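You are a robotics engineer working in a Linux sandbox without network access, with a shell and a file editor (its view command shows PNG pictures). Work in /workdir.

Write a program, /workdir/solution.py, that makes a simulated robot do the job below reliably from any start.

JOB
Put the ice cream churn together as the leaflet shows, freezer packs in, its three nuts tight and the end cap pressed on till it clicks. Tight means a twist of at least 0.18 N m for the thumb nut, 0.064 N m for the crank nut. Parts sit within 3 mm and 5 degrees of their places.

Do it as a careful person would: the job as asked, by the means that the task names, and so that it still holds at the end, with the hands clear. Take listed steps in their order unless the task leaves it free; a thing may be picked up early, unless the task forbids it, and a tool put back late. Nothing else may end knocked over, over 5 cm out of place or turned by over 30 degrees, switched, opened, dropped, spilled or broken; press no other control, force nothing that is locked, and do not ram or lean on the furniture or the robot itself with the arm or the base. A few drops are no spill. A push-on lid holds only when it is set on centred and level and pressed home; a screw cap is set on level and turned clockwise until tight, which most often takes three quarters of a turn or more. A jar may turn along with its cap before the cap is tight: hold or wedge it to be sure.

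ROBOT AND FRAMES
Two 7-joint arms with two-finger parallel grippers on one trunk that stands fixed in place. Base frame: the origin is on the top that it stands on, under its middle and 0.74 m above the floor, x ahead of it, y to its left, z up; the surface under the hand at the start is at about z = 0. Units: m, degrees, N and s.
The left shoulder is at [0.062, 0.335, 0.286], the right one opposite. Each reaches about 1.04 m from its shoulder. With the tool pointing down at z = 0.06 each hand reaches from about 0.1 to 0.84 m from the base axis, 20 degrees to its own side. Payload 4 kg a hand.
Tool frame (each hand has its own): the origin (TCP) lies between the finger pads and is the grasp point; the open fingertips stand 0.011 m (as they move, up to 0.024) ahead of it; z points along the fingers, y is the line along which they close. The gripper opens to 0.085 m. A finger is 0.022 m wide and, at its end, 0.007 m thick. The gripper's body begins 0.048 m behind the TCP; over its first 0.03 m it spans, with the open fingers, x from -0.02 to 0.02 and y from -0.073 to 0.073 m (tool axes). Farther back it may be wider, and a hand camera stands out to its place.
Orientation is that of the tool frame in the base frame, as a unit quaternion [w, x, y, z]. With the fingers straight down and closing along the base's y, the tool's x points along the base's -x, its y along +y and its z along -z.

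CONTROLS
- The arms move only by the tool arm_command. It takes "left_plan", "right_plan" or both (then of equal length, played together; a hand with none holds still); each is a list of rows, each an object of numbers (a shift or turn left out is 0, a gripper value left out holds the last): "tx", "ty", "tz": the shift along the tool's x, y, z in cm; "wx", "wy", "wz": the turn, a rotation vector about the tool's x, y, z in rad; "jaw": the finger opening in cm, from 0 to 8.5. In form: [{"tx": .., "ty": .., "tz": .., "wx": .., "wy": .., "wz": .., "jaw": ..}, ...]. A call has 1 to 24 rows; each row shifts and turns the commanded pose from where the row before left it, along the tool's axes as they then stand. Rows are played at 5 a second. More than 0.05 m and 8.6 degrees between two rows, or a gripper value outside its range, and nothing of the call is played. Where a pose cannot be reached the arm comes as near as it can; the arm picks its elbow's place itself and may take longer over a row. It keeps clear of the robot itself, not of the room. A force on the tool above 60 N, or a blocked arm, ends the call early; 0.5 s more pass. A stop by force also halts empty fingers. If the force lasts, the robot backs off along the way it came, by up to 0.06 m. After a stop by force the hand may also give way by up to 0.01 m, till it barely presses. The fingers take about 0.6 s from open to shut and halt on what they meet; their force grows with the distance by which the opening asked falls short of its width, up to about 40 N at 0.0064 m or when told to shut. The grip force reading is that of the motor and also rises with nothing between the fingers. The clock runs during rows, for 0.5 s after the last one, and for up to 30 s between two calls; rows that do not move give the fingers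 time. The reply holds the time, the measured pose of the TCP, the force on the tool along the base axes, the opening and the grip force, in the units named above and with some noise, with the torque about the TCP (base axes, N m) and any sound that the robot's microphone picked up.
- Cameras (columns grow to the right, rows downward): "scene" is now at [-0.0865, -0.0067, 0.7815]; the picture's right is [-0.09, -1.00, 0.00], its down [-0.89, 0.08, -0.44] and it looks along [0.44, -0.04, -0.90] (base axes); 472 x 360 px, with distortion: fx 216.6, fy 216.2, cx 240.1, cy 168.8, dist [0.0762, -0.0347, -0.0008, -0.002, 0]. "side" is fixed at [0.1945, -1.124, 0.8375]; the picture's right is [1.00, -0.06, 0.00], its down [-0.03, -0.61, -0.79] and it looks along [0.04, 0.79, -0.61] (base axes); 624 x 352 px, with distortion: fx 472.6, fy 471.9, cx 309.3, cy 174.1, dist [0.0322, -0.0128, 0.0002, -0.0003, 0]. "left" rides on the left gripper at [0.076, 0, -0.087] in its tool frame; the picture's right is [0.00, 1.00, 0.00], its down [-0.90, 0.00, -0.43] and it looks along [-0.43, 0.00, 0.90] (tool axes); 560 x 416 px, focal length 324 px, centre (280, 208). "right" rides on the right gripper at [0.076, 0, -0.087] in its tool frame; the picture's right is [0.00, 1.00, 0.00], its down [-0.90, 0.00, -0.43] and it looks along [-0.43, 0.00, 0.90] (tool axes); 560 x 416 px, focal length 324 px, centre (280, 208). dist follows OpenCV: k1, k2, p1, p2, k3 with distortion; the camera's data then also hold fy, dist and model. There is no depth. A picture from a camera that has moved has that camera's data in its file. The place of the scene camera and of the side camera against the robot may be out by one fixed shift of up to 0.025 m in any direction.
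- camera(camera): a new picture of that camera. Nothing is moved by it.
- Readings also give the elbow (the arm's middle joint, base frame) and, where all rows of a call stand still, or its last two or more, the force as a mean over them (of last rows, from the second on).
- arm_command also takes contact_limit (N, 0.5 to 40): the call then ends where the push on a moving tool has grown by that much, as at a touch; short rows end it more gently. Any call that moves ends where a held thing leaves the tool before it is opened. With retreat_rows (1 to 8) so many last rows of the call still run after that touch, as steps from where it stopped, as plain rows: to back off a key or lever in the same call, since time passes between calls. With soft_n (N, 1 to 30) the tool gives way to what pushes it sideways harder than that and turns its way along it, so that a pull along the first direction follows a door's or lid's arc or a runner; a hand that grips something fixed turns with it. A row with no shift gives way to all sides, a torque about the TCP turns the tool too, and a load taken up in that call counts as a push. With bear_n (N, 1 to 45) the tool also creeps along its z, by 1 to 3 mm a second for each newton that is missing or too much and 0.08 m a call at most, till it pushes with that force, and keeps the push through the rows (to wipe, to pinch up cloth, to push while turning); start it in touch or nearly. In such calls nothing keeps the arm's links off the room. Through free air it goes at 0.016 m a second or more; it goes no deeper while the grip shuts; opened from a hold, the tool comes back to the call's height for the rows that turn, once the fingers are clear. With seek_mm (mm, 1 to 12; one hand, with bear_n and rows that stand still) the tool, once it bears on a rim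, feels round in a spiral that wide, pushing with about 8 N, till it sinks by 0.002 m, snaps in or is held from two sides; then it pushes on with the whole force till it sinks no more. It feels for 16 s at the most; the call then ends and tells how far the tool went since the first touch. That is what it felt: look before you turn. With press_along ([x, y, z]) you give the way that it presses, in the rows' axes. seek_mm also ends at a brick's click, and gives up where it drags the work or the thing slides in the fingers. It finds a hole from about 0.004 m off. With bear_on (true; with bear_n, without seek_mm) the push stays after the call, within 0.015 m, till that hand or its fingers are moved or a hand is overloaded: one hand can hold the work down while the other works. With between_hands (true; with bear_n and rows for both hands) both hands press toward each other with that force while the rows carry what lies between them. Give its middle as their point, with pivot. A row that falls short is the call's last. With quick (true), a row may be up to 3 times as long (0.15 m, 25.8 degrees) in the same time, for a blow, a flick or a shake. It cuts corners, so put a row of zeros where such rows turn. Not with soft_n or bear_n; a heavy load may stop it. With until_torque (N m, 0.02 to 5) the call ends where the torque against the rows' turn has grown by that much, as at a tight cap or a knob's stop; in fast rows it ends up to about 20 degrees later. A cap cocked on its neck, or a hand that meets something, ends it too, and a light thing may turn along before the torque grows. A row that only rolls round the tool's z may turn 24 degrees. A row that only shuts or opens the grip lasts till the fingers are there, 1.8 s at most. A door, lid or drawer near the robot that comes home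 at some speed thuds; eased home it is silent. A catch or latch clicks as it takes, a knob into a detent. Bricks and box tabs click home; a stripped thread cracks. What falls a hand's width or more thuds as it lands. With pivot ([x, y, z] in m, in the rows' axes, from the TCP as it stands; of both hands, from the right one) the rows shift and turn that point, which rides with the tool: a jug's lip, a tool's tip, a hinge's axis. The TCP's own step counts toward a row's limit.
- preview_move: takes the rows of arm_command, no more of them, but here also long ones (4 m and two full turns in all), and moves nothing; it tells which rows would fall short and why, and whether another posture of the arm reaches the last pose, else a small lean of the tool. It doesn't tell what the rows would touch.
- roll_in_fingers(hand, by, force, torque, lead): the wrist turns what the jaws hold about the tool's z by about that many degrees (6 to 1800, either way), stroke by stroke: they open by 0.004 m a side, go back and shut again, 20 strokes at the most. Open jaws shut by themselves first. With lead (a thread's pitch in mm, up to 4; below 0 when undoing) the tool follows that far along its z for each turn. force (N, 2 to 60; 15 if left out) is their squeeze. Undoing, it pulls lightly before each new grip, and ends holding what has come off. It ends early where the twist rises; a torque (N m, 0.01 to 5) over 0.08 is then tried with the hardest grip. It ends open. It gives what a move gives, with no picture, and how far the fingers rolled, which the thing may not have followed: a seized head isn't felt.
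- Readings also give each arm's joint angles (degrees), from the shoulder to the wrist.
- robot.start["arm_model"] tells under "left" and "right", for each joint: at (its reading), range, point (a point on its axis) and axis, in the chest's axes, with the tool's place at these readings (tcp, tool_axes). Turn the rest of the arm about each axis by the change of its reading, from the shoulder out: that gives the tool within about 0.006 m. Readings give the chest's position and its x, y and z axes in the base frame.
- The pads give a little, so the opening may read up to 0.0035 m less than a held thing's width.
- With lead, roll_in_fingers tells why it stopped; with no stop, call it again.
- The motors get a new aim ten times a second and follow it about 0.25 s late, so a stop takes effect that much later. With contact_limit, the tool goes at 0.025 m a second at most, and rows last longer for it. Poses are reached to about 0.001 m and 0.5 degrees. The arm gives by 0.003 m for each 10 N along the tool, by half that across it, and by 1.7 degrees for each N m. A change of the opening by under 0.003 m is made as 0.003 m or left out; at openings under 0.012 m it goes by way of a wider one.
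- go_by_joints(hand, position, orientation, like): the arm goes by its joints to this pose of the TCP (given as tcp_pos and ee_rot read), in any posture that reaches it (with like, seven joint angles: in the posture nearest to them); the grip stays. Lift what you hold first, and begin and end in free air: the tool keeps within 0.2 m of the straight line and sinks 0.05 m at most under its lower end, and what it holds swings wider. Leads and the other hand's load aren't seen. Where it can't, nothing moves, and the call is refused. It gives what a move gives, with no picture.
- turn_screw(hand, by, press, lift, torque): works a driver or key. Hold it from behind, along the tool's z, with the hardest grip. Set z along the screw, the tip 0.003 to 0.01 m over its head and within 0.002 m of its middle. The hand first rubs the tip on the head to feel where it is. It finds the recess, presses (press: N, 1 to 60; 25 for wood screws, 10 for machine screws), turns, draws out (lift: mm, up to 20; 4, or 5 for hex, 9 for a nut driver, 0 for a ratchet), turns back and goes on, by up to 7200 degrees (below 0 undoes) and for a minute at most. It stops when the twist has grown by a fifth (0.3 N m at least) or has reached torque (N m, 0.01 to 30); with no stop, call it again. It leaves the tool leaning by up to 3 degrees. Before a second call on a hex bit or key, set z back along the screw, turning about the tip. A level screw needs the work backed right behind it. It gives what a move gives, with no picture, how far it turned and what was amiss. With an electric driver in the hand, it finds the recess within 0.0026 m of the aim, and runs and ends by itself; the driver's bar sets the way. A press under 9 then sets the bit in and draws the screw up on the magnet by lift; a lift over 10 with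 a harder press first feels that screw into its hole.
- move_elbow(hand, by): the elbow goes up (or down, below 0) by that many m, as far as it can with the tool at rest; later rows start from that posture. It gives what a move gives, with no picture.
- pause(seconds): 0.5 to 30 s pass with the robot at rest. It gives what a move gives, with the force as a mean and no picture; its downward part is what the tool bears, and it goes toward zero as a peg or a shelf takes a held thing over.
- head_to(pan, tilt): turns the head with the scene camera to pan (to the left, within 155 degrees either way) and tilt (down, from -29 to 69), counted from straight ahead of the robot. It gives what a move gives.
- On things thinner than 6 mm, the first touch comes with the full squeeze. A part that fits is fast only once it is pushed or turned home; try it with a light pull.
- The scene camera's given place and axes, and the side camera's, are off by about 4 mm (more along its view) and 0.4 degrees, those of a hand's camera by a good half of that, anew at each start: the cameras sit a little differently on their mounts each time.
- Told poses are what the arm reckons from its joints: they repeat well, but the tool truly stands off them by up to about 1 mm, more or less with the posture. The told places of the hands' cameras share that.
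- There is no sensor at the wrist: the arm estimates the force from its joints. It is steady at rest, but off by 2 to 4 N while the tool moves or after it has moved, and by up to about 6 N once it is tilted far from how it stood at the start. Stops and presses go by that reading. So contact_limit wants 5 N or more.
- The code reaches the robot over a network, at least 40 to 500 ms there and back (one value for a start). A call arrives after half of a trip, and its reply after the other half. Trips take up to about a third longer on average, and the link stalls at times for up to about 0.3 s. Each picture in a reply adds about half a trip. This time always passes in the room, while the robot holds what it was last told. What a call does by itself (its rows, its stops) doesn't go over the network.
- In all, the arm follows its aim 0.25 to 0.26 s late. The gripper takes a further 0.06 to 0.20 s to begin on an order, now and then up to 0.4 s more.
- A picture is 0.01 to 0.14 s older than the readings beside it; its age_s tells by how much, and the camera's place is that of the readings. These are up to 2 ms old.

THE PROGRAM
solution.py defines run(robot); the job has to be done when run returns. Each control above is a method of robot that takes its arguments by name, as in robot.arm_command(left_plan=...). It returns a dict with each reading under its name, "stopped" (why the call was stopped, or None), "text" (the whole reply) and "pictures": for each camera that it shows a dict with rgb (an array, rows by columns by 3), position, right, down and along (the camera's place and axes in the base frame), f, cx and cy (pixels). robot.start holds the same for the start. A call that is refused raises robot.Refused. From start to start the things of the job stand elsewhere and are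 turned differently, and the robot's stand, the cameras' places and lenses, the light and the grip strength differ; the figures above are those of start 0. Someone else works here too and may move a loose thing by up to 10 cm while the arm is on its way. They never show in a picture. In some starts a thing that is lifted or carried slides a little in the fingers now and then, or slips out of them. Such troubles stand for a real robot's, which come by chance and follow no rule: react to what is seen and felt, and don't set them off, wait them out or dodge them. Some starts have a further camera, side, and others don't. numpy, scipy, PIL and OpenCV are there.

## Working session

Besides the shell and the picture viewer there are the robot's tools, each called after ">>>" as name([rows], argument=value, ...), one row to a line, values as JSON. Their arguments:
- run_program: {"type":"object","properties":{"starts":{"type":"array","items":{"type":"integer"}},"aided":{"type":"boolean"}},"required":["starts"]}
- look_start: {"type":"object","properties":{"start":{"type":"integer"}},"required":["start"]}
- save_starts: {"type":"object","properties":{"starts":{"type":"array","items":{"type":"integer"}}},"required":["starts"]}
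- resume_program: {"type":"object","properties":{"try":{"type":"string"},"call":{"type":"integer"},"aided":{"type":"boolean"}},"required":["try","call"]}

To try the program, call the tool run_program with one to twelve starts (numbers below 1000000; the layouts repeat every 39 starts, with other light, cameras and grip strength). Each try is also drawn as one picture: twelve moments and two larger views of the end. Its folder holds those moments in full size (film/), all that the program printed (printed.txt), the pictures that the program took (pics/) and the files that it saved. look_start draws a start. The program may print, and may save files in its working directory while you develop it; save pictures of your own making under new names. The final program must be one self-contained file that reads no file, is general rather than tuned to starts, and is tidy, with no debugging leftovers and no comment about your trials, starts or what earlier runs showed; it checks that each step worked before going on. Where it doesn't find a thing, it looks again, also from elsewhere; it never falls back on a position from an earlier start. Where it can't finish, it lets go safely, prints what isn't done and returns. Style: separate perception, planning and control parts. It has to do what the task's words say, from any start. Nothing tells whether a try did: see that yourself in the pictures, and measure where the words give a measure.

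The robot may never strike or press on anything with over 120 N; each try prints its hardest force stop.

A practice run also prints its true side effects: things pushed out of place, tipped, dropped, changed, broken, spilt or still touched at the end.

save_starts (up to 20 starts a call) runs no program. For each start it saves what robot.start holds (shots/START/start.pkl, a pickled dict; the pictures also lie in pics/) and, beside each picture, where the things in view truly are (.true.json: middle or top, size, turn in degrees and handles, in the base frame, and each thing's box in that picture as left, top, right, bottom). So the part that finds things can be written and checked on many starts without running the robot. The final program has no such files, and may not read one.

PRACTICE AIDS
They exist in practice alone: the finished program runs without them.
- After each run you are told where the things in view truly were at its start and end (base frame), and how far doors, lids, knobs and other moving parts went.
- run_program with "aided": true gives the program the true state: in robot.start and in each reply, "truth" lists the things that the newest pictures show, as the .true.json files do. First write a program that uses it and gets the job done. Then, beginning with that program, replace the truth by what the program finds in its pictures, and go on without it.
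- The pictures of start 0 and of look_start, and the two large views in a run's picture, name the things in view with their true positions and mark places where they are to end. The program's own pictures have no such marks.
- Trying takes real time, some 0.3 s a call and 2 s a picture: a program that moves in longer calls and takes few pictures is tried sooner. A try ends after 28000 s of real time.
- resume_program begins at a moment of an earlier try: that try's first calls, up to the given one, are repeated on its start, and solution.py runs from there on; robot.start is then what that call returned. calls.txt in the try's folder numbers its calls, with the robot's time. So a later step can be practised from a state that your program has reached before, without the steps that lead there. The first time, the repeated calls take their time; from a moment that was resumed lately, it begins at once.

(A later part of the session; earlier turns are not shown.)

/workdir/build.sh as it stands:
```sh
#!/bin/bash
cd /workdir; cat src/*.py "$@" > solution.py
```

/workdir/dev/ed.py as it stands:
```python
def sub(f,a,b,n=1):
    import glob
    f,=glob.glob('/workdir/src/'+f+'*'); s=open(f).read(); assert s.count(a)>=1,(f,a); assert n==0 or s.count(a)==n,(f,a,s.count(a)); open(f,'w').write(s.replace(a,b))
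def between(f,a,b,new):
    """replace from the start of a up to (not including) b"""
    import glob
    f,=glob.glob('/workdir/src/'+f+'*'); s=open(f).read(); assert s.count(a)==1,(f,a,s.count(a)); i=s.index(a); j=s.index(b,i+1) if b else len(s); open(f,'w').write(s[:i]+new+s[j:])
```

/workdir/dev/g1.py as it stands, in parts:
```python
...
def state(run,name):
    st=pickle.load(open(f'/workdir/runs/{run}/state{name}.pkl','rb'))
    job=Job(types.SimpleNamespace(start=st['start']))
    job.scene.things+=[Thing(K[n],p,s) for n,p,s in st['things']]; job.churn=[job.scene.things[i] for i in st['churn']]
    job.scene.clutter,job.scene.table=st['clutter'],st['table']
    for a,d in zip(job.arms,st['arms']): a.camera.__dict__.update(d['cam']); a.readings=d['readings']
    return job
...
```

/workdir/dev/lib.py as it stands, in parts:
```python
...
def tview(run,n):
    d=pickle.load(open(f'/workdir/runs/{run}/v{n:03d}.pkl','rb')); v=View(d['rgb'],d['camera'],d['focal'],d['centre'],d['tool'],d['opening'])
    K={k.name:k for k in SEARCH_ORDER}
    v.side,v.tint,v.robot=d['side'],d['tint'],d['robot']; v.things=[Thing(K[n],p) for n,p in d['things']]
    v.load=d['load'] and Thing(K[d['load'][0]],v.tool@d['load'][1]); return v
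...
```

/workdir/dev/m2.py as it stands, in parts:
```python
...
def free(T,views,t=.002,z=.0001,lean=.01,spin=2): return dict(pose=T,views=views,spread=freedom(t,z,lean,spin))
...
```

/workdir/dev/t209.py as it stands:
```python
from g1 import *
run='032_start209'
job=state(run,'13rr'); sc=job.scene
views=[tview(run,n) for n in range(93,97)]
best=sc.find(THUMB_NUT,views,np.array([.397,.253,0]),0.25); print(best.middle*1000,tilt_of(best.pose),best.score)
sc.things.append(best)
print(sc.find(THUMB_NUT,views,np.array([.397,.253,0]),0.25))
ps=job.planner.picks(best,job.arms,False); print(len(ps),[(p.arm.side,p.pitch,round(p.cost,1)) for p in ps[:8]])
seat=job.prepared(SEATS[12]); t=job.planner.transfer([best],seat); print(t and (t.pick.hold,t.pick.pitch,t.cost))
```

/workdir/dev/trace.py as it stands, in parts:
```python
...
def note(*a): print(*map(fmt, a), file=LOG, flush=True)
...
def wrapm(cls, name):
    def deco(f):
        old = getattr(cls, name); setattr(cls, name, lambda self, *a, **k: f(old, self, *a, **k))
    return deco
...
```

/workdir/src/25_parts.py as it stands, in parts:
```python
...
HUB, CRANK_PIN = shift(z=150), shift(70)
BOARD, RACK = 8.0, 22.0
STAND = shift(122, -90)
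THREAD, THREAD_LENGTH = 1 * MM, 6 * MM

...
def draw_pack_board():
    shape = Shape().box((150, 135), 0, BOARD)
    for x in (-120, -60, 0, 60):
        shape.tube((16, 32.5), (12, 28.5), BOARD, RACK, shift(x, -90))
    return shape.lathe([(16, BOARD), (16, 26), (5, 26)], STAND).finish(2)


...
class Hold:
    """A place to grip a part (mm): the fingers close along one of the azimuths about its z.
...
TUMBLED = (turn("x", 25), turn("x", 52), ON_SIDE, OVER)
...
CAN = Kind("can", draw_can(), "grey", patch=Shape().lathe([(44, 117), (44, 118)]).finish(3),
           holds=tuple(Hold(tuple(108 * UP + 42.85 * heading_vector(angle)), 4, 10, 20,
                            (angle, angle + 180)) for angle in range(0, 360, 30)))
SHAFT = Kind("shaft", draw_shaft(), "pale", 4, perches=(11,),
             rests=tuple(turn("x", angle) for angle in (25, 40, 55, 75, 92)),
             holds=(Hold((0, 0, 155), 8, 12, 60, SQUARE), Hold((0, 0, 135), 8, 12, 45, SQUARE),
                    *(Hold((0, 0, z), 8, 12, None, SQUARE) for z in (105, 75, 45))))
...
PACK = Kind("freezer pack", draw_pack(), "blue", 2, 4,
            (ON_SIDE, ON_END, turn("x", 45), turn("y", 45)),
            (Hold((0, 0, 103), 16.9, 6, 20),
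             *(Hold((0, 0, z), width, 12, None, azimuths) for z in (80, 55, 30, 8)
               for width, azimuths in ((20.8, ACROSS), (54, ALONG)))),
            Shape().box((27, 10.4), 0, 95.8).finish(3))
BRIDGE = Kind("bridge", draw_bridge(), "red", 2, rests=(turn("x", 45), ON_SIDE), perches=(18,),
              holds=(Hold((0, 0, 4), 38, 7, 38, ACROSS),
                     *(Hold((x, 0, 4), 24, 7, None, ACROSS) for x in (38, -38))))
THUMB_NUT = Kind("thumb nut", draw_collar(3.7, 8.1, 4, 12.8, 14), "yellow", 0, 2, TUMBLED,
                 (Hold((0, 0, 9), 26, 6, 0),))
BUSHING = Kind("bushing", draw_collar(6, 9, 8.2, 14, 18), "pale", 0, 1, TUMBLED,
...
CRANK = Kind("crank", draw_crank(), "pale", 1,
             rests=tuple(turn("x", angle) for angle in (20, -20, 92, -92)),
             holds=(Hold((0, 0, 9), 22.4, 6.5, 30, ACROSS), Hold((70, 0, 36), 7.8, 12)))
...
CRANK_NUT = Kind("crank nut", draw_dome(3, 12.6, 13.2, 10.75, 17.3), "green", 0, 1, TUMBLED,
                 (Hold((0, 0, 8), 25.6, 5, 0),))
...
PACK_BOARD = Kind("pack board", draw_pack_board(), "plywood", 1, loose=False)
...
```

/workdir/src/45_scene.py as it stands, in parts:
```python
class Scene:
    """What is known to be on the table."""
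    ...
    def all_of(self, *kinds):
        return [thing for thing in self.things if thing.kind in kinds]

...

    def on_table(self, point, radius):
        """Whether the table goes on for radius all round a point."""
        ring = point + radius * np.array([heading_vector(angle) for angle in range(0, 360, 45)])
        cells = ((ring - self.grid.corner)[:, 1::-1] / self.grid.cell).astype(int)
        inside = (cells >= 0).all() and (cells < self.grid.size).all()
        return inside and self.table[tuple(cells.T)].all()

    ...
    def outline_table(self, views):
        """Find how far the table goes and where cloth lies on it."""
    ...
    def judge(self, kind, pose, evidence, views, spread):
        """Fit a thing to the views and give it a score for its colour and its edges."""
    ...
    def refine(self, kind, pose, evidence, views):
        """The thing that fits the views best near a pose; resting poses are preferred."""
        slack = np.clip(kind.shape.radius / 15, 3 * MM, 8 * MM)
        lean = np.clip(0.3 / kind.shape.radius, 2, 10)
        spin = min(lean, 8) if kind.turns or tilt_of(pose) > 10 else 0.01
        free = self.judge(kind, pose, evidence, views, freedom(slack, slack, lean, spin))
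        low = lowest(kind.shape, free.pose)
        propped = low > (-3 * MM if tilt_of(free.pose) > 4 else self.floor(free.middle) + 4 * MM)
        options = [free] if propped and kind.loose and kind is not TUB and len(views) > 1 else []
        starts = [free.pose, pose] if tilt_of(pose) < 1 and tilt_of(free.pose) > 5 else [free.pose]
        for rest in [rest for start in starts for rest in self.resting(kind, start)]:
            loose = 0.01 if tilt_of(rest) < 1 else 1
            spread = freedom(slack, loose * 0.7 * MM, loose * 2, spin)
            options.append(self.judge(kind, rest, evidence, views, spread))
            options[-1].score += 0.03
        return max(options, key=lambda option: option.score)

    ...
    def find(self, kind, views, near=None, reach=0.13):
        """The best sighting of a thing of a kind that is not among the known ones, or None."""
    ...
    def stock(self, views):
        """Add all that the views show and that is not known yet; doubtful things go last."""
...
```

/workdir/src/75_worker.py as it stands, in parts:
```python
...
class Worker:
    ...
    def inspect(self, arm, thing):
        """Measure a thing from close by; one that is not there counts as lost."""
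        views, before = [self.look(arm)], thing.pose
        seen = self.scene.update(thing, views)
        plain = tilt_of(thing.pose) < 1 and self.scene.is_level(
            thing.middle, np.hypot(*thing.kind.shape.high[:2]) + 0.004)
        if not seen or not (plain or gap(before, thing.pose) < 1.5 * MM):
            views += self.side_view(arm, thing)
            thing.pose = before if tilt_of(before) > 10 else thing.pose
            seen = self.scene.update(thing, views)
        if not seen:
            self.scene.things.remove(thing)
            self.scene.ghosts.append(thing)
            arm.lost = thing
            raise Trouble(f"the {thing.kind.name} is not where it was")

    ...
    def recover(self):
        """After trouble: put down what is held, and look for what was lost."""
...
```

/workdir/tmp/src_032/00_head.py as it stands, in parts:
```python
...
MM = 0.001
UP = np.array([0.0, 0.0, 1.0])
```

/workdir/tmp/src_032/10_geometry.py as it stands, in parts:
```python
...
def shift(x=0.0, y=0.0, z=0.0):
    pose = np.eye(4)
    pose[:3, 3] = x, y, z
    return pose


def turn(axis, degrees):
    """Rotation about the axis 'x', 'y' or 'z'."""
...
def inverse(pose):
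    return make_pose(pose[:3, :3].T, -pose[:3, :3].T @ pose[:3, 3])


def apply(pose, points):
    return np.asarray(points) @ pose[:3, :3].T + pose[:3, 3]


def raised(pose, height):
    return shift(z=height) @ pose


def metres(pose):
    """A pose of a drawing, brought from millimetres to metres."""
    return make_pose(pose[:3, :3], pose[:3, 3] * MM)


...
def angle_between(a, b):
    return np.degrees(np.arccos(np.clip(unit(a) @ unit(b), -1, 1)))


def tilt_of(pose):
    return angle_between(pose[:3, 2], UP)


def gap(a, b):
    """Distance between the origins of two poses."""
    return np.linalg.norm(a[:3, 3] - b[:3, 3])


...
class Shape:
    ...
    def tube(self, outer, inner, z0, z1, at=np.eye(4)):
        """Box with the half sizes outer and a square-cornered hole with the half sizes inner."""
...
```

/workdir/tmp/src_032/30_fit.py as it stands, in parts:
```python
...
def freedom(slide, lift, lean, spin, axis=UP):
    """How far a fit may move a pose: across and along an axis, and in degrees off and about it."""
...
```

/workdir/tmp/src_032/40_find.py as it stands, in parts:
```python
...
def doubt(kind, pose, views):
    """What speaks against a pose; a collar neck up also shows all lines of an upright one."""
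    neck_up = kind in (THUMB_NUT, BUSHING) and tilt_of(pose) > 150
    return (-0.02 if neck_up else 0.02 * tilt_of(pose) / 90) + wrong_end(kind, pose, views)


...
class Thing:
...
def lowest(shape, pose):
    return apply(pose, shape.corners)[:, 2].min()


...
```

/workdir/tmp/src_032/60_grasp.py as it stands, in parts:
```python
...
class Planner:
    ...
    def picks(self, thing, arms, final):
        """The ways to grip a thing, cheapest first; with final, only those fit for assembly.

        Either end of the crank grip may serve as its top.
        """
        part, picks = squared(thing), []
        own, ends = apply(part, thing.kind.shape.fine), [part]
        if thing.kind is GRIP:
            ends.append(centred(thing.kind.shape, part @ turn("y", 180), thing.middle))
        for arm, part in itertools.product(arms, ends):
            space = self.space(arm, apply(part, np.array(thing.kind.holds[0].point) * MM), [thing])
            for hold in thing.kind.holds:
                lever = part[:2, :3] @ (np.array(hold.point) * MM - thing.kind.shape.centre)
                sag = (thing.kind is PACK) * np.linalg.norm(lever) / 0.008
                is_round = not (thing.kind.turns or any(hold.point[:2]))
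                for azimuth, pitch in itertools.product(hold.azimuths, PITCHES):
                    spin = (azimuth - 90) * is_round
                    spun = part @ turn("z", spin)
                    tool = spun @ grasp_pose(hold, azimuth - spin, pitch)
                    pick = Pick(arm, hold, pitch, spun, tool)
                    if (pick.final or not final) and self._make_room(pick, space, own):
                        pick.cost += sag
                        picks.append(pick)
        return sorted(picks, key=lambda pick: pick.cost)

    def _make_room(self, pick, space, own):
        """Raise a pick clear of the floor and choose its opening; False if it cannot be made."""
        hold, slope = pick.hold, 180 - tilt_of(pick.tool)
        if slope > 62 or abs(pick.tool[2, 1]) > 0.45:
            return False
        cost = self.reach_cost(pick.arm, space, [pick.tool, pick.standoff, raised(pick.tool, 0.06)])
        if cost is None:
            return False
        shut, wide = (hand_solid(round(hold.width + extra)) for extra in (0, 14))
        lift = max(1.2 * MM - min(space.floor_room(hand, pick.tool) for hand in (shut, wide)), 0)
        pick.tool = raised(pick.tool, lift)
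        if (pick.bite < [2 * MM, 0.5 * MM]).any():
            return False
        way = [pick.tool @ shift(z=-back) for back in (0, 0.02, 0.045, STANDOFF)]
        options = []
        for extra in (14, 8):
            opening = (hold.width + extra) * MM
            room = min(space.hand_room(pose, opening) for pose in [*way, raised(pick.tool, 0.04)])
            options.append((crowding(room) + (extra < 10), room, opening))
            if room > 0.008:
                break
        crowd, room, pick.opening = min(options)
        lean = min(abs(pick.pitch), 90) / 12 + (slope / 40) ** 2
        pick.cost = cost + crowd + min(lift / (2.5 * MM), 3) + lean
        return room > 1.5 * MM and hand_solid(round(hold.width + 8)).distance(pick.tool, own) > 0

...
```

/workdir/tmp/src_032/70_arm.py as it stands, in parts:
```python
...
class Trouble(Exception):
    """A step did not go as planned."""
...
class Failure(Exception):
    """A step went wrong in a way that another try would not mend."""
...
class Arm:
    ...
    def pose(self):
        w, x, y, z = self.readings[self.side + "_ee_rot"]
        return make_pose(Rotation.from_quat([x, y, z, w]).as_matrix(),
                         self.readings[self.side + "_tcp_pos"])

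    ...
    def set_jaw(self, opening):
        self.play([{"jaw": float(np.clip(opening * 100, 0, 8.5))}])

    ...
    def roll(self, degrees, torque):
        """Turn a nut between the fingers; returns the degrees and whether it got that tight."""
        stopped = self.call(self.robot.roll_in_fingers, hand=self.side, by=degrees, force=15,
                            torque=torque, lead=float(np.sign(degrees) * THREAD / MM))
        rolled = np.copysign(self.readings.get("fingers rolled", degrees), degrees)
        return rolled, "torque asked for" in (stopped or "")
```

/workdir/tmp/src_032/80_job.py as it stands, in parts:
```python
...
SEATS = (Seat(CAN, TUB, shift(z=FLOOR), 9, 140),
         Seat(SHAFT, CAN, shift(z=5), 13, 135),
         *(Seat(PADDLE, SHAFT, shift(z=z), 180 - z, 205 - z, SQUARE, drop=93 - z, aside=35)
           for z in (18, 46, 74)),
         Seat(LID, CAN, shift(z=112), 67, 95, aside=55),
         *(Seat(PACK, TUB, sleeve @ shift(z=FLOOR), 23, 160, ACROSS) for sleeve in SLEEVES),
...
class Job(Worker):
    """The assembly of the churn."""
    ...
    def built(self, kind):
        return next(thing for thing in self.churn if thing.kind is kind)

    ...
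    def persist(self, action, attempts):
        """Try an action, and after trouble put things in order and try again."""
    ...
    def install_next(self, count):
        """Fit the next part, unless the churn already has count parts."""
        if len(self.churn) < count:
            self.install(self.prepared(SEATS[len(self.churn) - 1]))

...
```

```bash
cd /workdir/dev; export OMP_NUM_THREADS=1 OPENBLAS_NUM_THREADS=1; cat > e1.py <<'E'
from ed import *
sub('25','BOARD, RACK = 8.0, 22.0\nSTAND = shift(122, -90)\n','BOARD, RACK_TOP = 8.0, 22.0\nRACKS, STAND = [shift(x, -90) for x in (-120, -60, 0, 60)], shift(122, -90)\n')
sub('25','''    for x in (-120, -60, 0, 60):
        shape.tube((16, 32.5), (12, 28.5), BOARD, RACK, shift(x, -90))
''','''    for rack in RACKS:
        shape.tube((16, 32.5), (12, 28.5), BOARD, RACK_TOP, rack)
''')
sub('25','''"yellow", 0, 2, TUMBLED,
                 (Hold((0, 0, 9), 26, 6, 0),))''','''"yellow", 0, 2,
                 (*TUMBLED, turn("x", 130)), (Hold((0, 0, 9), 26, 6, 0),))''')
sub('40','tilt_of(pose) > 150','tilt_of(pose) > 120')
sub('45','''    def on_table(self, point, radius):''','''    def in_rack(self, thing):
        """Whether a small thing is caught in one of the racks of the freezer packs."""
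        racks = [board.pose @ metres(rack) for board in self.all_of(PACK_BOARD) for rack in RACKS]
        return thing.kind.compact and any(
            (abs(apply(inverse(rack), thing.middle)[:2]) < [0.016, 0.032]).all() for rack in racks)

    def on_table(self, point, radius):''')
sub('45','''        low = lowest(kind.shape, free.pose)
''','''        if self.in_rack(free):
            return self.judge(kind, free.pose, evidence, views, freedom(slack, slack, lean, spin))
        low = lowest(kind.shape, free.pose)
''')
sub('75','''        if not seen or not (plain or gap(before, thing.pose) < 1.5 * MM):
''','''        steady = gap(before, thing.pose) < 1.5 * MM
        if not seen or not (plain or steady) or self.scene.in_rack(thing):
''')
sub('60','''        own, ends = apply(part, thing.kind.shape.fine), [part]
''','''        own, ends, caught = apply(part, thing.kind.shape.fine), [part], self.scene.in_rack(thing)
''')
sub('60','self._make_room(pick, space, own):','self._make_room(pick, space, own, caught):')
sub('60','''    def _make_room(self, pick, space, own):
        """Raise a pick clear of the floor and choose its opening; False if it cannot be made."""
''','''    def _make_room(self, pick, space, own, caught):
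        """Raise a pick clear of the floor and choose its opening; False if it cannot be made.

        A thing that is caught in a rack is pinched by what stands out of it.
        """
''')
sub('60','''        pick.tool = raised(pick.tool, lift)
        if (pick.bite < [2 * MM, 0.5 * MM]).any():
''','''        if caught:
            lift = max((RACK_TOP + 1.7) * MM - lowest(shut, pick.tool), lift)
        pick.tool = raised(pick.tool, lift)
        if (pick.bite / MM < ((-3.5, -3.5) if caught else (2, 0.5))).any():
''')
E
python e1.py; python t209.py
```

```text
[396.1388 259.2589  22.7456] 130.08503633957534 0.8164275791202922
None
9 [('right', -128, np.float64(15.4)), ('right', 128, np.float64(15.5)), ('left', -128, np.float64(15.6)), ('right', -120, np.float64(16.2)), ('right', 120, np.float64(16.3)), ('left', -120, np.float64(16.9)), ('right', 105, np.float64(17.2)), ('right', -105, np.float64(17.2))]
(Hold(point=(0, 0, 9), width=26, depth=6, slant=0, azimuths=(0, 15, 30, 45, 60, 75, 90, 105, 120, 135, 150, 165, 180, 195, 210, 225, 240, 255, 270, 285, 300, 315, 330, 345)), -128, np.float64(15.917571890369034))
```

```bash
cd /workdir/dev; cat p1.py; ls; sed -n '1,200p' mock.py
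```

```text
# offline planning check on surveyed starts
from f1 import *
import types
def note(*a): pass
K={k.name:k for k in SEARCH_ORDER}
def mk(s):
    d=pickle.load(open(f'/workdir/shots/{s}/start.pkl','rb'))
    job=Job(types.SimpleNamespace(start=d)); vs=load(s); job.scene.outline_table(vs)
    job.scene.things+=[Thing(K[n],p) for n,p in pickle.load(open(f'/workdir/tmp/found{s}.pkl','rb'))]
    job.churn=job.scene.all_of(TUB); return job
def teleport(arm,tool,w=None):
    q=arm.kinematics.solve(tool); r=dict(arm.readings); x,y,z,ww=Rotation.from_matrix(tool[:3,:3]).as_quat()
    r[arm.side+'_ee_rot']=[ww,x,y,z]; r[arm.side+'_tcp_pos']=tool[:3,3]; r[arm.side+'_joint angles']=q
    if w is not None: r[arm.side+'_width']=w
    arm.readings=r
def simulate(job,s,verbose,only=None):
    for a in job.arms: teleport(a,a.parking)
    for seat in SEATS:
        if not job.loose(seat.kind): print(s,'missing',seat.kind.name); return
        t0=time.time()
        try: seat=job.prepared(seat)
        except Trouble as e: print(s,e); seat=replace(seat,parent=job.built(seat.carrier),arms=tuple(job.arms))
        things=job.loose(seat.kind); thing=things[0]; tp=time.time()-t0
        if seat.kind in(CRANK,CRANK_NUT) and verbose: print(s,seat.kind.name,seat.yaws[:4],[a.side for a in seat.arms],f'{tp:.1f}s')
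        for k in range(4):
            t0=time.time(); tr=job.planner.transfer(things,seat); t1=time.time()
            if tr is None: print(s,seat.kind.name,'NO PLAN',thing.middle.round(3),round(tilt_of(thing.pose)),f'{t1-t0:.1f}s'); break
            thing=tr.thing; things=[thing]; final=tr.goals.final
            p=tr.pick; arm=p.arm; teleport(job.other(arm),job.other(arm).parking); teleport(arm,arm.pose,max(p.opening,0.05))
            r1=job.planner.route(arm,p.standoff); teleport(arm,p.tool,p.hold.width*MM); arm.load=Load(thing,p.hold,p.in_hand); job.scene.things.remove(thing)
            tool=tr.goal@inverse(p.in_hand); r2=job.planner.route(arm,raised(tool,seat.goals.rise if final else 0.04))
            if verbose or not final or tr.cost>9 or not r1 or not r2 or len(r1[1])+len(r2[1])>3 or t1-t0>8:
                print(s,seat.kind.name,thing.middle.round(2),f'tilt {tilt_of(thing.pose):.0f}',arm.side,'pitch',p.pitch,f'slope {180-tilt_of(p.tool):.0f} open {p.opening/MM-p.hold.width:.0f} cost {p.cost:.1f} {tr.cost:.1f}','final' if final else tr.goal[:3,3].round(2),[r and f'{r[0][2,3]:.2f}/{len(r[1])}' for r in(r1,r2)],f'{t1-t0:.1f}s {time.time()-t1:.1f}s')
            if final and seat.kind is CRANK_NUT:
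                teleport(arm,tool); h=job.planner.steadying(arm,seat.parent.pose)
                r=h and job.planner.route(h.arm,h.standoff)
                print(s,'holder',h and (h.arm.side,h.pitch,round(h.cost,1)),r and f'{r[0][2,3]:.2f}/{len(r[1])}')
            arm.load=None; job.scene.things.append(thing); thing.pose=tr.goal; teleport(arm,raised(tool,0.05))
            if final: break
        thing.pose=raised(seat.nearest(thing.pose),-seat.drop*MM); job.churn.append(thing)
def state(run,name):
    st=pickle.load(open(f'/workdir/runs/{run}/state{name}.pkl','rb'))
    job=Job(types.SimpleNamespace(start=st['start']))
    job.scene.things+=[Thing(K[n],p,s) for n,p,s in st['things']]; job.churn=[job.scene.things[i] for i in st['churn']]
    job.scene.clutter,job.scene.table=st['clutter'],st['table']
    for a,d in zip(job.arms,st['arms']): a.camera.__dict__.update(d['cam']); a.readings=d['readings']
    return job
if __name__=='__main__':
    for s in [int(a) for a in sys.argv[1:] if a!='-v']:
        t0=time.time(); simulate(mk(s),s,'-v' in sys.argv); print(s,f'{time.time()-t0:.0f}s')
ba.py
base0.py
c1.py
c2.py
c3.py
c4.py
c5.py
c6.py
c7.py
d1.py
data.py
e1.py
e2.py
e3.py
e4.py
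e5.py
e6.py
ed.py
exp_torque.py
f1.py
f2.py
g1.py
g2.py
g3.py
g4.py
kin0.py
lg.sh
lib.py
m1.py
m2.py
m3.py
m4.py
m5.py
m6.py
mk2.sh
mkscenes.py
mock.py
mont.py
p1.py
padfit.py
pfit.py
s1.py
skip.py
sl.py
t1.py
t2.py
t209.py
t209b.py
t209c.py
t3.py
t4.py
t5.py
t6.py
t7.py
t8.py
t_sl.py
tmp1.py
top.py
trace.py
util1.py
w2.py
w3.py
why.py
x_play.py
x_ref.py
# kinematic mock with perfect perception: mock.py [-v] [-pSLIP] [-sSEED] [-kNAME] starts
from lib import *
import types,traceback,os
K={k.name:k for k in SEARCH_ORDER}; SC=pickle.load(open('/workdir/tmp/scenes.pkl','rb'))
OPT={a[1]:a[2:] for a in sys.argv[1:] if a[0]=='-'}; V='v' in OPT; PS=float(OPT.get('p',0)); SEED=int(OPT.get('s',0))
W=None
def say(*a):
    W.log.append(' '.join(map(str,a)))
    if V: print('   ',*a)
def f3(p): return str(np.round(np.array(p)*1000).astype(int))
class World:
    class Refused(Exception): pass
    def __init__(s,n):
        s.n=n; s.start=SC[n]['start']; s.read={k:v for k,v in s.start.items() if k not in('pictures','arm_model')}; s.read['stopped']=None; s.read['text']=''
        s.things=[Thing(K[k],p.copy()) for k,p,_ in SC[n]['things']]; s.held={}; s.rng=np.random.default_rng(n+1000*SEED); s.log=[]; s.slip=None; s.hits={}; s.calls=0; s.free=None; s.drops=[]; s.dropped=None
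        if 'n' in OPT:
            for t in s.things:
                tilted=tilt_of(t.pose)>2; c=t.middle
                t.pose=shift(*c+s.rng.normal(0,1,3)*[0.001,0.001,0.0007*tilted])@nudge(np.r_[0,0,0,np.radians(s.rng.normal(0,1,3)*[.8*tilted,.8*tilted,.7*(t.kind.loose)])])@shift(*-c)@t.pose
    def arm(s,side): return s.job.arms[side=='right']
    def pose(s,side):
        w,x,y,z=s.read[side+'_ee_rot']; return make_pose(Rotation.from_quat([x,y,z,w]).as_matrix(),s.read[side+'_tcp_pos'])
    def put(s,side,tool,q):
        x,y,z,w=Rotation.from_matrix(tool[:3,:3]).as_quat(); s.read=dict(s.read); s.read.update({side+'_ee_rot':[w,x,y,z],side+'_tcp_pos':tool[:3,3].copy(),side+'_joint angles':q})
        if side in s.held: t,ih=s.held[side]; t.pose=tool@ih
    def audit(s,side,tools,what):
        held=s.held.get(side,(None,))[0]; op=s.read[side+'_width']
        for t in s.things:
            if t is held or t is s.free: continue
            near=[T for T in tools if np.linalg.norm(T[:3,3]-t.middle)<0.3+t.kind.shape.radius]
            if not near: continue
            pts=apply(t.pose,t.kind.shape.coarse); pts=pts[pts[:,2]>0.009]
            d=min(hand_solid(round(op/MM)).distance(T,pts) for T in near)
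            if held and what=='swing': d=min(d,min(part_solid(held.kind).distance(T@s.held[side][1],pts) for T in near))
            if d<-0.0025: say('HIT',what,side,t.kind.name,round(d*1000)); s.hits[t.kind.name]=d
    def drop(s,side):
        t,_=s.held.pop(side); sc=s.job.scene; rests=list(t.kind.rests)
        if t.kind is PACK: rests=rests[:3]
        if t.kind is SHAFT: rests=rests[-1:]
        if t.kind in(PADDLE,LID): rests=rests[:1]
        for k in range(300):
            rest=rests[s.rng.integers(len(rests))]; c=t.middle*[1,1,0]+np.r_[s.rng.normal(0,0.03+k/3000,2),0]
            pose=shift(*c)@turn('z',s.rng.uniform(0,360))@shift(*-apply(rest,t.kind.shape.middle))@rest
            pose=sc.settle(t.kind.shape,set_on(t.kind.shape,pose,0.008)); 
            pts=np.concatenate([apply(o.pose,o.kind.shape.coarse) for o in s.things if o is not t]+MAST+[a.hulls()[0] for a in s.job.arms]+[scattered(c) for c in sc.clutter]); pts=pts[pts[:,2]>0.009]
            inside=any(part_solid(o.kind).distance(o.pose,apply(pose,t.kind.shape.coarse))<0 for o in s.things if o is not t and o.kind not in BOARDS) or any(Solid([c]).distance(np.eye(4),apply(pose,t.kind.shape.coarse))<0 for c in sc.clutter+MAST[:1]+[a.hulls()[0] for a in s.job.arms])
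            if not inside and sc.on_table(c,0.03) and part_solid(t.kind).distance(pose,pts)>0.001 and hand_solid(round(s.read[side+'_width']/MM)).distance(s.pose(side),apply(pose,t.kind.shape.coarse))>0: break
        t.pose=pose; s.slip=None; s.dropped=t; s.read[side+'_width']=0.0; say('DROP',t.kind.name,f3(t.middle),round(tilt_of(pose))); s.drops.append(round(tilt_of(pose)))
        return dict(s.read,stopped='the held thing left the tool')
    def jaw(s,side,w):
        s.read=dict(s.read); T=s.pose(side); op=s.read[side+'_width']
        if w>op: s.held.pop(side,None)
        elif side not in s.held:
            for t in s.things:
                if not t.kind.loose or gap(t.pose,T)>0.3 or (t.kind is CRANK and t in s.built): continue
                p=apply(inverse(T)@t.pose,t.kind.shape.fine); tip=fingertip(op)
                p=p[(abs(p[:,0])<0.011)&(abs(p[:,1])<op/2)&(p[:,2]<tip)&(p[:,2]>tip-0.038)]
                if len(p) and 2*abs(p[:,1]).max()>w:
                    if s.pick is None or np.linalg.norm(apply(s.pick.part,t.kind.shape.middle)-t.middle)>0.002: say('HIT jaw closes on',t.kind.name); s.hits['jaw']=1
                    else:
                        w=(s.pick.hold.width-0.4)*MM
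                        if s.pick.hold is not None and t not in s.built: s.held[side]=(t,inverse(T)@t.pose); s.slip=side if s.rng.random()<PS*(len(s.drops)<1) else None
                        break
        else: w=op
        s.read[side+'_width']=w
    def arm_command(s,left_plan=None,right_plan=None,**o):
        side='left' if left_plan else 'right'; kin=s.arm(side).kinematics; s.calls+=1; tools=[]; stopped=None
        for row in left_plan or right_plan:
            if 'jaw' in row: s.jaw(side,row['jaw']/100)
            step=np.array([row.get(k,0) for k in('tx','ty','tz','wx','wy','wz')])/[100,100,100,1,1,1]
            if not step.any(): tools.append(s.pose(side)); continue
            T=s.pose(side)@nudge(step); q=kin.solve(T,np.array(s.read[side+'_joint angles']))
            if q is None: q=kin.solve(T)
            if q is None: say('ROW OUT OF RANGE',f3(T[:3,3])); q=s.read[side+'_joint angles']; s.hits['range']=1
            s.put(side,T,q); tools.append(T)
            if s.slip==side and side in s.held and T[2,3]>0.07 and s.rng.random()<0.5: return s.drop(side)
        if not s.inserting: s.audit(side,tools[::2]+tools[-1:],'row')
        return dict(s.read)
    def go_by_joints(s,hand,like,**o):
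        kin=s.arm(hand).kinematics; s.calls+=1
        s.audit(hand,[kin.forward(q)[2] for q in joint_path(np.array(s.read[hand+'_joint angles']),np.array(like))[::2]],'swing')
        if s.slip==hand and hand in s.held: return s.drop(hand)
        s.put(hand,kin.forward(np.array(like))[2],np.array(like)); return dict(s.read)
def wrapm(cls,name):
    def deco(f):
        old=getattr(cls,name); setattr(cls,name,lambda self,*a,**k:f(old,self,*a,**k))
    return deco
def sees(v,p):
    l=apply(inverse(v.camera),p); return l[2]>0.05 and abs(l[0]/l[2])<0.8 and abs(l[1]/l[2])<0.6
def unknown(scene,kind): return [t for t in W.things if t.kind is kind and all(gap(t.pose,o.pose)>0.002 for o in scene.all_of(kind))]
Worker.look=lambda self,arm:types.SimpleNamespace(tool=arm.pose,camera=arm.pose@arm.camera.mount,opening=arm.opening)
Worker.check_load=lambda self,arm,view:None
def find(self,kind,views,near=None,reach=0.13):
    c=[t for t in unknown(self,kind) if any(sees(v,t.middle) for v in views) and (near is None or np.linalg.norm((t.middle-near)[:2])<reach)]
    return Thing(kind,c[0].pose.copy(),0.8) if c else None
Scene.find=find
def update(self,thing,views,reach=0.13):
    if not sees(views[0],thing.middle): say('NOT IN VIEW',thing.kind.name); W.hits['view']=1
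    t=min((t for t in W.things if t.kind is thing.kind),key=lambda t:gap(t.pose,thing.pose))
    if gap(t.pose,thing.pose)>reach: return False
    thing.pose=t.pose.copy(); return True
Scene.update=update
Job.refit=lambda self,arm,view,thing,spread,pose=None:types.SimpleNamespace(pose=thing.pose if pose is None else pose,support=0.8,count=100)
def lower(self,arm,seat):
    W.inserting=True; W.slip=None; arm.glide(self.over_seat(arm,seat,0)); W.inserting=False; return True
Job.lower=lower
def screw(self,arm,seat,nut): arm.set_jaw(0.034)
Job.screw=screw
def press(self,force,rows=None,**o): self.heard_click=True
import lib; lib.colour_share=lambda *a:1
Arm.press=press
@wrapm(Worker,'close_on')
def _(old,self,pick):
    W.pick=pick; W.free=min(W.things,key=lambda t:np.linalg.norm(apply(pick.part,t.kind.shape.middle)-t.middle))
    try: old(self,pick)
    finally: W.pick=W.free=None
@wrapm(Worker,'let_go')
def _(old,self,arm,pose):
    t=W.held[arm.side][0]; old(self,arm,pose); t.pose=pose.copy()
@wrapm(Planner,'transfer')
def _(old,self,things,seat):
    t0=time.process_time(); t=old(self,things,seat); dt=time.process_time()-t0; W.slow=max(W.slow,dt)
    say('plan',*([t.pick.arm.side,f3(t.thing.middle),'tilt',round(tilt_of(t.thing.pose)),'pitch',t.pick.pitch,'hold',t.pick.hold and t.thing.kind.holds.index(t.pick.hold),f'cost {t.cost:.1f}','final' if t.goals.final else f'to {f3(t.goal[:3,3])} tilt {tilt_of(t.goal):.0f}'] if t else ['NONE']),f'{dt:.1f}s'); return t
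@wrapm(Worker,'put_down')
def _(old,self,arm,goal): W.relays+=1; old(self,arm,goal)
@wrapm(Worker,'push')
def _(old,self,tr):
    t=W.free=min(W.things,key=lambda t:gap(t.pose,tr.thing.pose)); t.pose=self.scene.settle(t.kind.shape,tr.goal); W.pushing=True; say('DROP push',f3(tr.goal[:3,3]-tr.thing.pose[:3,3]))
    if t.kind is BRIDGE: t.pose=self.scene.settle(t.kind.shape,raised(levelled(t.pose),0.01))
    try: return old(self,tr)
    finally: W.free=None
_i=Exception.__init__
def _t(self,*a): _i(self,*a); say('TROUBLE',*a)
Trouble.__init__=_t
def make(n):
    global W
    W=World(n); W.pick=None; W.inserting=False; W.built=[]; W.slow=0; W.relays=0; job=W.job=Job(W)
    job.scene.things+=[Thing(t.kind,t.pose.copy(),0.8) for t in W.things]; job.scene.clutter,job.scene.table=SC[n]['clutter'],SC[n]['table']; job.churn=job.scene.all_of(TUB)
    for a in job.arms: W.put(a.side,a.parking,a.parking_joints); a.camera.tint=0
    for a in job.arms: a.readings=dict(W.read)
    return job
def force(job,seat):
    seat=replace(seat,parent=job.built(seat.carrier)); W.held.clear()
    loose=[t for t in W.things if t.kind is seat.kind and t not in W.built]; t=W.dropped if W.dropped in loose else max(loose,key=lambda t:tilt_of(t.pose))
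    t.pose=seat.place(np.eye(4)); th=Thing(t.kind,t.pose.copy()); job.churn.append(th)
    job.scene.things[:]=job.churn+[Thing(o.kind,o.pose.copy()) for o in W.things if all(gap(o.pose,c.pose)>1e-6 or o.kind is not c.kind for c in job.churn)]
    for a in job.arms: a.load=a.lost=None; W.put(a.side,a.parking,a.parking_joints)
    for a in job.arms: a.readings=dict(W.read)
def trial(n):
    job=make(n); t0=time.process_time(); bad=0
    for i,seat in enumerate(SEATS):
        W.log=[]; W.hits={}; W.drops=[]; W.dropped=None; W.slow=0; W.relays=0; fail=None; c0=W.calls
        if V: print('==',seat.kind.name)
        if 'k' in OPT and seat.kind.name.replace(' ','') not in OPT['k'].split(','): force(job,seat)
        else:
            try: job.persist(partial(job.install_next,len(job.churn)+1),int(OPT.get('t',4)))
            except (Trouble,Failure) as e: fail=str(e)
            except Exception: fail=traceback.format_exc()
            tr=[l for l in W.log if l.startswith('TROUBLE') and 'slipped' not in l]
            if fail or W.hits or W.slow>15 or W.relays>2 or tr:
                print(n,seat.kind.name,'FAIL '+fail if fail else 'ok',[l for l in W.log if l.startswith('DROP')],list(dict.fromkeys(l for l in W.log if l.startswith(('HIT','ROW','NOT'))))[:3],list(dict.fromkeys(l[8:] for l in tr if l[8:]!=fail))[:2],f'relays {W.relays} slow {W.slow:.0f}',flush=True)
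                pickle.dump(dict(n=n,step=i,things=[(t.kind.name,t.pose) for t in job.scene.things],churn=[job.scene.things.index(t) for t in job.churn],read=W.read,log=W.log,load=[a.load and (a.load.thing.kind.name,a.load.thing.kind.holds.index(a.load.hold),a.load.in_hand) for a in job.arms]),open(f'/workdir/tmp/mock/{SEED}_{n}_{i}.pkl','wb'))
            if fail: force(job,seat); bad+=1
        W.built=[t for t in W.things if any(t.kind is c.kind and gap(t.pose,c.pose)<0.012 for c in job.churn)]
        for t in W.built: t.pose=min(job.churn,key=lambda c:gap(t.pose,c.pose)+(c.kind is not t.kind)).pose.copy()
    try: job.withdraw()
    except Trouble as e: print(n,'withdraw',e)
    return bad,time.process_time()-t0
def case(name):
    d=pickle.load(open(f'/workdir/tmp/mock/{name}.pkl','rb')); job=make(d['n'])
    job.scene.things[:]=[Thing(K[k],p) for k,p in d['things']]; job.churn=[job.scene.things[i] for i in d['churn']]; W.things=[Thing(t.kind,t.pose.copy()) for t in job.scene.things]; W.read=d['read']
    W.built=[W.things[i] for i in d['churn']]
    for a,l in zip(job.arms,d['load']):
        a.readings=dict(W.read)
        if l: a.load=Load(Thing(K[l[0]],a.pose@l[2]),K[l[0]].holds[l[1]],l[2]); t=Thing(K[l[0]],a.part); W.things.append(t); W.held[a.side]=(t,l[2])
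    job.log=d['log']; job.step=d['step']; return job
if __name__=='__main__':
    os.makedirs('/workdir/tmp/mock',exist_ok=True); R=[trial(n) for n in [int(a) for a in sys.argv[1:] if a[0]!='-']]
    print('fails',sum(r[0] for r in R),'of',len(R),'runs; cpu',[round(r[1]) for r in R])
```

```bash
cd /workdir/dev; export OMP_NUM_THREADS=1 OPENBLAS_NUM_THREADS=1; cat > restock.py <<'E'
from g1 import *
for run in sys.argv[1:]:
    job=state(run,'01'); old=job.scene; views=[]
    for n in range(1,40):
        v=tview(run,n)
        if v.things: break
        v.tint=job.arms[v.side=='right'].camera.tint; views.append(v)
    t0=time.process_time(); sc=Scene(); sc.outline_table(views); sc.stock(views); out=[]
    for t in old.things:
        c=sc.all_of(t.kind)
        if not c: out.append(f'MISSING {t.kind.name}'); continue
        m=min(c,key=lambda o:np.linalg.norm(o.middle-t.middle)); d=np.linalg.norm(m.middle-t.middle)*1000; a=angle_between(m.pose[:3,2],t.pose[:3,2]); y=angle_between(m.pose[:3,0],t.pose[:3,0])*(t.kind.turns==1)
        if d>1.5 or a>3 or y>3 or abs(m.score-t.score)>0.06: out.append(f'{t.kind.name} d{d:.1f} a{a:.0f} y{y:.0f} {t.score:.2f}->{m.score:.2f}')
    extra=[(k.name,round(f.score,2),sc.in_rack(f)) for k in (THUMB_NUT,CRANK_NUT) if (f:=sc.find(k,views))]
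    print(run,len(views),len(sc.things),out,extra,f'{time.process_time()-t0:.0f}s',flush=True)
E
R=($(ls ../runs | grep -E '^03[012]_')); (python restock.py ${R[@]:0:18} > ../tmp/ra.txt 2>&1 & python restock.py ${R[@]:18} > ../tmp/rb.txt 2>&1; wait); cat ../tmp/ra.txt ../tmp/rb.txt
```

```text
030_start117 12 22 [] [] 30s
030_start122 12 22 [] [] 29s
030_start124 12 22 [] [] 31s
030_start126 12 22 [] [] 29s
030_start127 12 22 ['pack board d0.2 a0 y0 0.69->0.76'] [] 30s
030_start130 12 22 [] [] 31s
030_start132 12 22 ['freezer pack d0.7 a0 y0 0.60->0.68'] [] 31s
030_start135 12 22 [] [] 29s
030_start136 12 22 [] [] 29s
030_start139 12 22 [] [] 30s
030_start141 12 22 [] [] 31s
030_start150 12 22 [] [] 30s
031_start157 12 22 [] [] 29s
031_start163 12 22 [] [] 29s
031_start168 12 22 [] [] 29s
031_start172 12 22 [] [] 31s
031_start175 12 22 [] [] 37s
031_start177 12 22 [] [] 31s
031_start181 12 22 [] [] 30s
031_start183 12 22 ['pack board d0.1 a0 y0 0.66->0.72'] [] 29s
031_start185 12 22 [] [] 31s
031_start186 12 22 [] [] 33s
031_start191 12 22 [] [] 31s
031_start194 12 22 [] [] 31s
032_start197 12 22 [] [] 30s
032_start198 12 22 [] [] 30s
032_start199 12 22 [] [] 30s
032_start201 12 22 [] [] 29s
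032_start203 12 22 [] [] 31s
032_start209 12 22 [] [] 30s
032_start215 12 22 [] [] 29s
032_start218 12 22 [] [] 30s
032_start221 12 22 [] [] 30s
032_start229 12 22 [] [] 32s
032_start231 12 22 ['pack board d0.2 a0 y0 0.72->0.78'] [] 31s
032_start232 12 22 [] [] 31s
```

```bash
cd /workdir/dev; cat > x_drop.py <<'E'

# ---- practice only: let parts fall on their way, to exercise the recovery
import random
RNG = random.Random(time.time()); DROPS = {}; ARMED = [False]; STEP = [0]; PDROP, NDROP = 0.7, 3
@wrapm(Worker, 'grip')
def _(old, self, thing, pick):
    old(self, thing, pick); STEP[0] = len(self.churn)
    ARMED[0] = RNG.random() < PDROP and DROPS.get(STEP[0], 0) < (1 if thing.kind is PACK else NDROP) and not self.scene.in_rack(thing)
@wrapm(Worker, 'check_load')
def _(old, self, arm, view):
    ARMED[0] = False; return old(self, arm, view)
@wrapm(Arm, 'swing_to')
def _(old, self, joints):
    if not (self.load and ARMED[0]): return old(self, joints)
    ARMED[0] = False; DROPS[STEP[0]] = DROPS.get(STEP[0], 0) + 1
    old(self, self.joints + RNG.uniform(0.1, 0.7) * (joints - self.joints))
    load = self.load; load.thing.pose = self.part; self.lost, self.load = load.thing, None
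    note('  DROP', load.thing.kind.name, load.thing.middle / MM, 'tilt', tilt_of(load.thing.pose))
    self.set_jaw(self.opening + 0.004); self.set_jaw(0)
    raise Trouble('let fall')
@wrapm(Job, 'screw')
def _(old, self, arm, seat, nut): arm.roll(360, seat.twist)
def _assemble(self):
    if not self.churn: self.persist(self.begin, 2)
    while len(self.churn) <= len(SEATS):
        n = len(self.churn); seat = SEATS[n - 1]; bad = 0
        for attempt in range(14):
            try: self.recover(); self.install_next(n + 1); break
            except Trouble as e:
                bad += 3 if 'nowhere' in str(e) or 'cannot be gripped' in str(e) else 0.5 * ('let fall' not in str(e))
                if bad >= 3: break
            except Failure: break
        if len(self.churn) == n:
            note('  GIVEN UP', seat.kind.name); print('given up', n, seat.kind.name)
            if seat.kind in (CAN, SHAFT, BRIDGE, CRANK) or any(a.load for a in self.arms): raise Failure('carrier lost')
            for a in self.arms: a.lost = None
            t = Thing(seat.kind, replace(seat, parent=self.built(seat.carrier)).pose); self.churn.append(t); self.scene.things.append(t)
Job.assemble = _assemble
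E
cd ..; echo /workdir/runs/032_start209/state13rr.pkl > tmp/resume.txt; python -c "
import pickle; print(pickle.load(open('runs/032_start209/state13rr.pkl','rb'))['call'])"; sed -n '544,550p' runs/032_start209/calls.txt; grep -n "step 13" runs/032_start209/log.txt; ./build.sh dev/trace.py dev/x_drop.py
```

```text
548
544 1292.1 s camera
545 1294.6 s go_by_joints
546 1294.8 s camera
547 1299.6 s go_by_joints
548 1303.4 s go_by_joints
549 1307.0 s go_by_joints
550 1310.4 s go_by_joints
277:== step 13 thumb nut call 410 t 1014 real 1614 rss 268
301:== step 13 thumb nut call 449 t 1119 real 1729 rss 268
318:== step 13 thumb nut call 548 t 1295 real 1900 rss 282
320:== step 13 thumb nut call 612 t 1402 real 1994 rss 283
322:== step 13 thumb nut call 676 t 1510 real 2090 rss 285
324:== step 13 thumb nut call 740 t 1619 real 2186 rss 286
326:== step 13 thumb nut call 804 t 1727 real 2284 rss 286
```

>>> resume_program(try="032_start209", call=546)

```text
start 209: the program ran to its end; ended at 1843 s after 291 calls; force stops 0; side effects: none; picture: runs/033_start209/film.png
truly, at the start (base frame, m): churn tub middle [0.298, 0.058, 0.084], turned -88.0 degrees; cream can middle [0.394, 0.443, 0.067], turned 172.0 degrees; dasher shaft middle [0.462, 0.25, 0.101], turned -90.0 degrees; paddle middle [0.22, -0.209, 0.022], turned -45.0 degrees; paddle middle [0.39, -0.231, 0.022], turned -86.0 degrees; paddle middle [0.183, -0.356, 0.022], turned 88.0 degrees; can lid middle [0.28, 0.36, 0.019], turned -90.0 degrees; freezer pack middle [0.22, 0.25, 0.063], turned -90.0 degrees; freezer pack middle [0.487, 0.317, 0.063], turned -137.0 degrees; freezer pack middle [0.374, 0.331, 0.063], turned -129.0 degrees; freezer pack middle [0.452, 0.165,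 0.055], turned 164.0 degrees; bridge middle [0.32, -0.114, 0.022], turned 0.0 degrees; bushing middle [0.464, -0.38, 0.009], turned 56.0 degrees; crank middle [0.322, -0.376, 0.032], turned 176.0 degrees; crank grip middle [0.496, -0.32, 0.023], turned 68.0 degrees; thumb nut middle [0.225, 0.45, 0.015], turned -90.0 degrees
truly, at the end (base frame, m): churn tub middle [0.298, 0.057, 0.084], turned -88.0 degrees; cream can middle [0.298, 0.057, 0.071], turned 98.0 degrees; dasher shaft middle [0.298, 0.057, 0.107], turned -145.0 degrees; paddle middle [0.298, 0.058, 0.077], turned -55.0 degrees; paddle middle [0.298, 0.057, 0.049], turned -55.0 degrees; paddle middle [0.298, 0.057, 0.105], turned -145.0 degrees; can lid middle [0.299, 0.058, 0.135], turned -103.0 degrees; freezer pack middle [0.34, 0.102, 0.067], turned -43.0 degrees; freezer pack middle [0.253, 0.099, 0.067], turned -133.0 degrees; freezer pack middle [0.255, 0.011, 0.067], turned 137.0 degrees; freezer pack middle [0.343, 0.015, 0.067], turned -133.0 degrees; bridge middle [0.298, 0.057, 0.153], turned -88.0 degrees; bushing middle [0.298, 0.057, 0.158], turned 160.0 degrees; crank middle [0.374, -0.428, 0.041], turned 18.0 degrees; crank grip middle [0.496, -0.32, 0.023], turned 68.0 degrees; thumb nut middle [0.301, -0.047, 0.164], turned 164.0 degrees
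given up 13 thumb nut
given up 15 crank
Stopped, because carrier lost. Not fitted: crank, crank grip, crank nut, end cap.
8 troubles
```

```bash
cd /workdir; grep -v refit runs/033_start209/log.txt | cut -c1-220
```

```text
== step 13 thumb nut call 548 t 0 real 1603 rss 102
  found v12 thumb nut [437.9 397.7 15.0] tilt 2.64e-05 0.86
  plan left [437.9 397.7 15.0] pitch 0 hold 0 cost 1 final 0.2s
  update v13 thumb nut True [0.2 -0.6 0.0][-0.0 -0.0 -0.0] tilt 2.9e-05 score 0.909
  plan left [438.0 397.1 15.0] pitch 0 hold 0 cost 0.326 final 0.2s
  close left w 25.5
  grip 585 w 25.5 [0.5 0.1 0.1][-0.3 -0.0 0.1]
  DROP thumb nut [414.7 293.4 112.0] tilt 0.234
  TROUBLE 589 v13 let fall
  found v17 thumb nut [414.4 302.3 20.8] tilt 90.2 0.741
== step 13 thumb nut call 599 t 1385 real 1687 rss 147
  plan left [414.4 302.3 20.8] pitch 45 hold 0 cost 8.29 to [450.0 380.0 8.0] tilt 0 1.0s
  update v18 thumb nut True [-0.3 -2.2 0.0][-0.6 0.0 -2.3] tilt 90.8 score 0.82
  update v19 thumb nut True [-0.4 -1.1 0.5][-1.0 2.4 -1.9] tilt 91.2 score 0.805
  plan left [414.3 301.2 21.3] pitch 45 hold 0 cost 8.14 to [450.0 380.0 8.0] tilt 0 1.0s
  close left w 25.9
  grip 609 w 25.9 [0.3 0.6 0.1][-0.1 0.1 0.3]
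  DROP thumb nut [355.7 575.2 59.7] tilt 40.9
  TROUBLE 613 v19 let fall
  TROUBLE 684 v51 the thumb nut is nowhere to be seen
  GIVEN UP thumb nut
== step 14 bushing call 684 t 1526 real 1859 rss 247
  plan right [465.0 -379.3 9.0] pitch 0 hold 0 cost 0.874 final 0.8s
  update v52 bushing True [-0.5 0.4 0.0][-0.0 0.0 0.0] tilt 0.000159 score 0.831
  plan right [464.5 -379.0 9.0] pitch 0 hold 0 cost 0.539 final 0.9s
  close right w 27.4
  grip 691 w 27.4 [0.3 0.3 0.5][0.2 0.0 -0.2]
  # 693 go_b r {} F [0.4 0.1 0.4]  heard: thud|stopped (right hand): the held thing left the tool; the commanded pose is now the measured one
  TROUBLE 693 v52 the bushing slipped out of the fingers
  swing right [34.2 23.5 0.4 98.7 -0.3 57.7 20.4] [57.6 20.5 -0.0 90.5 -0.2 69.0 18.9]
  found v56 bushing [465.0 170.6 9.0] tilt 1.49e-05 0.731
== step 14 bushing call 703 t 1563 real 1901 rss 247
  plan right [465.0 170.6 9.0] pitch 0 hold 0 cost 0.79 final 1.4s
  update v57 bushing True [-1.1 4.3 18.1][-61.3 -168.2 2.0] tilt 178 score 0.835
  update v58 bushing True [-0.3 -0.5 -0.0][1.6 -1.2 -0.1] tilt 179 score 0.859
  plan right [463.6 174.5 9.1] pitch 142 hold 0 cost 10.7 to [525.5 372.2 14.9] tilt 90 5.0s
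  update v59 bushing True [-0.0 -0.8 0.2][-0.8 0.0 0.2] tilt 180 score 0.745
  plan right [463.6 173.6 9.2] pitch 142 hold 0 cost 10.8 to [525.5 372.2 14.9] tilt 90 5.5s
  close right w 27.8
  grip 717 w 27.8 [-0.2 -0.3 -0.1][0.1 -0.1 0.4]
  DROP bushing [384.5 159.0 161.3] tilt 173
  # 720 arm_ r {} F [1.1 0.0 0.5]  heard: thud
  TROUBLE 721 v59 let fall
  found v63 bushing [353.9 163.3 9.0] tilt 5.32e-05 0.87
== step 14 bushing call 731 t 1628 real 1980 rss 247
  plan left [353.9 163.3 9.0] pitch -20 hold 0 cost 4.66 final 7.8s
  update v64 bushing True [0.1 -0.5 -0.0][-0.0 0.0 0.0] tilt 0.000381 score 0.829
  plan left [354.0 162.8 9.0] pitch -20 hold 0 cost 3.82 final 6.8s
  close left w 28.1
  grip 740 w 28.1 [0.4 0.6 -0.1][0.0 -0.1 0.3]
  inhand v65 [-0.1 0.1 0.4][-0.1 -1.0 -0.0] sup 0.637 169
  # 748 arm_ l {'contact_limit': 7} F [2.2 1.4 1.4]  stopped in row 8 (left hand): the force on the tool changed by as much as was asked; the commanded pose now lies on the row's line, as far along as the tool got
  lower True short -0.028 [-0.3 -0.3 -0.0][0.1 0.4 0.0]
  measure v66 bushing [-0.1 0.7 1.1][-0.3 0.3 0.0] sup 0.812 109
== step 15 crank call 751 t 1682 real 2053 rss 247
  plan right [323.4 -376.2 32.0] pitch -10 hold 1 cost 3.48 to [355.7 -501.5 0.0] tilt 0 1.1s
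  update v67 crank True [-0.9 -0.0 0.0][-0.0 -0.0 0.2] tilt 0.000277 score 0.825
  plan right [322.5 -376.3 32.0] pitch -10 hold 1 cost 2.41 to [361.5 -491.5 0.0] tilt 0 1.0s
  close right w 8.1
  grip 761 w 8.1 [-0.4 0.5 0.6][0.0 -0.1 -0.2]
  DROP crank [325.5 -405.2 64.1] tilt 0.272
  TROUBLE 765 v67 let fall
  # 768 arm_ r {} F [-0.4 1.3 -0.1]  heard: thud
  TROUBLE 837 v98 the crank is nowhere to be seen
  GIVEN UP crank
  TROUBLE 837 v98 carrier lost
== end 839 t 1842 real 2206 rss 277
```

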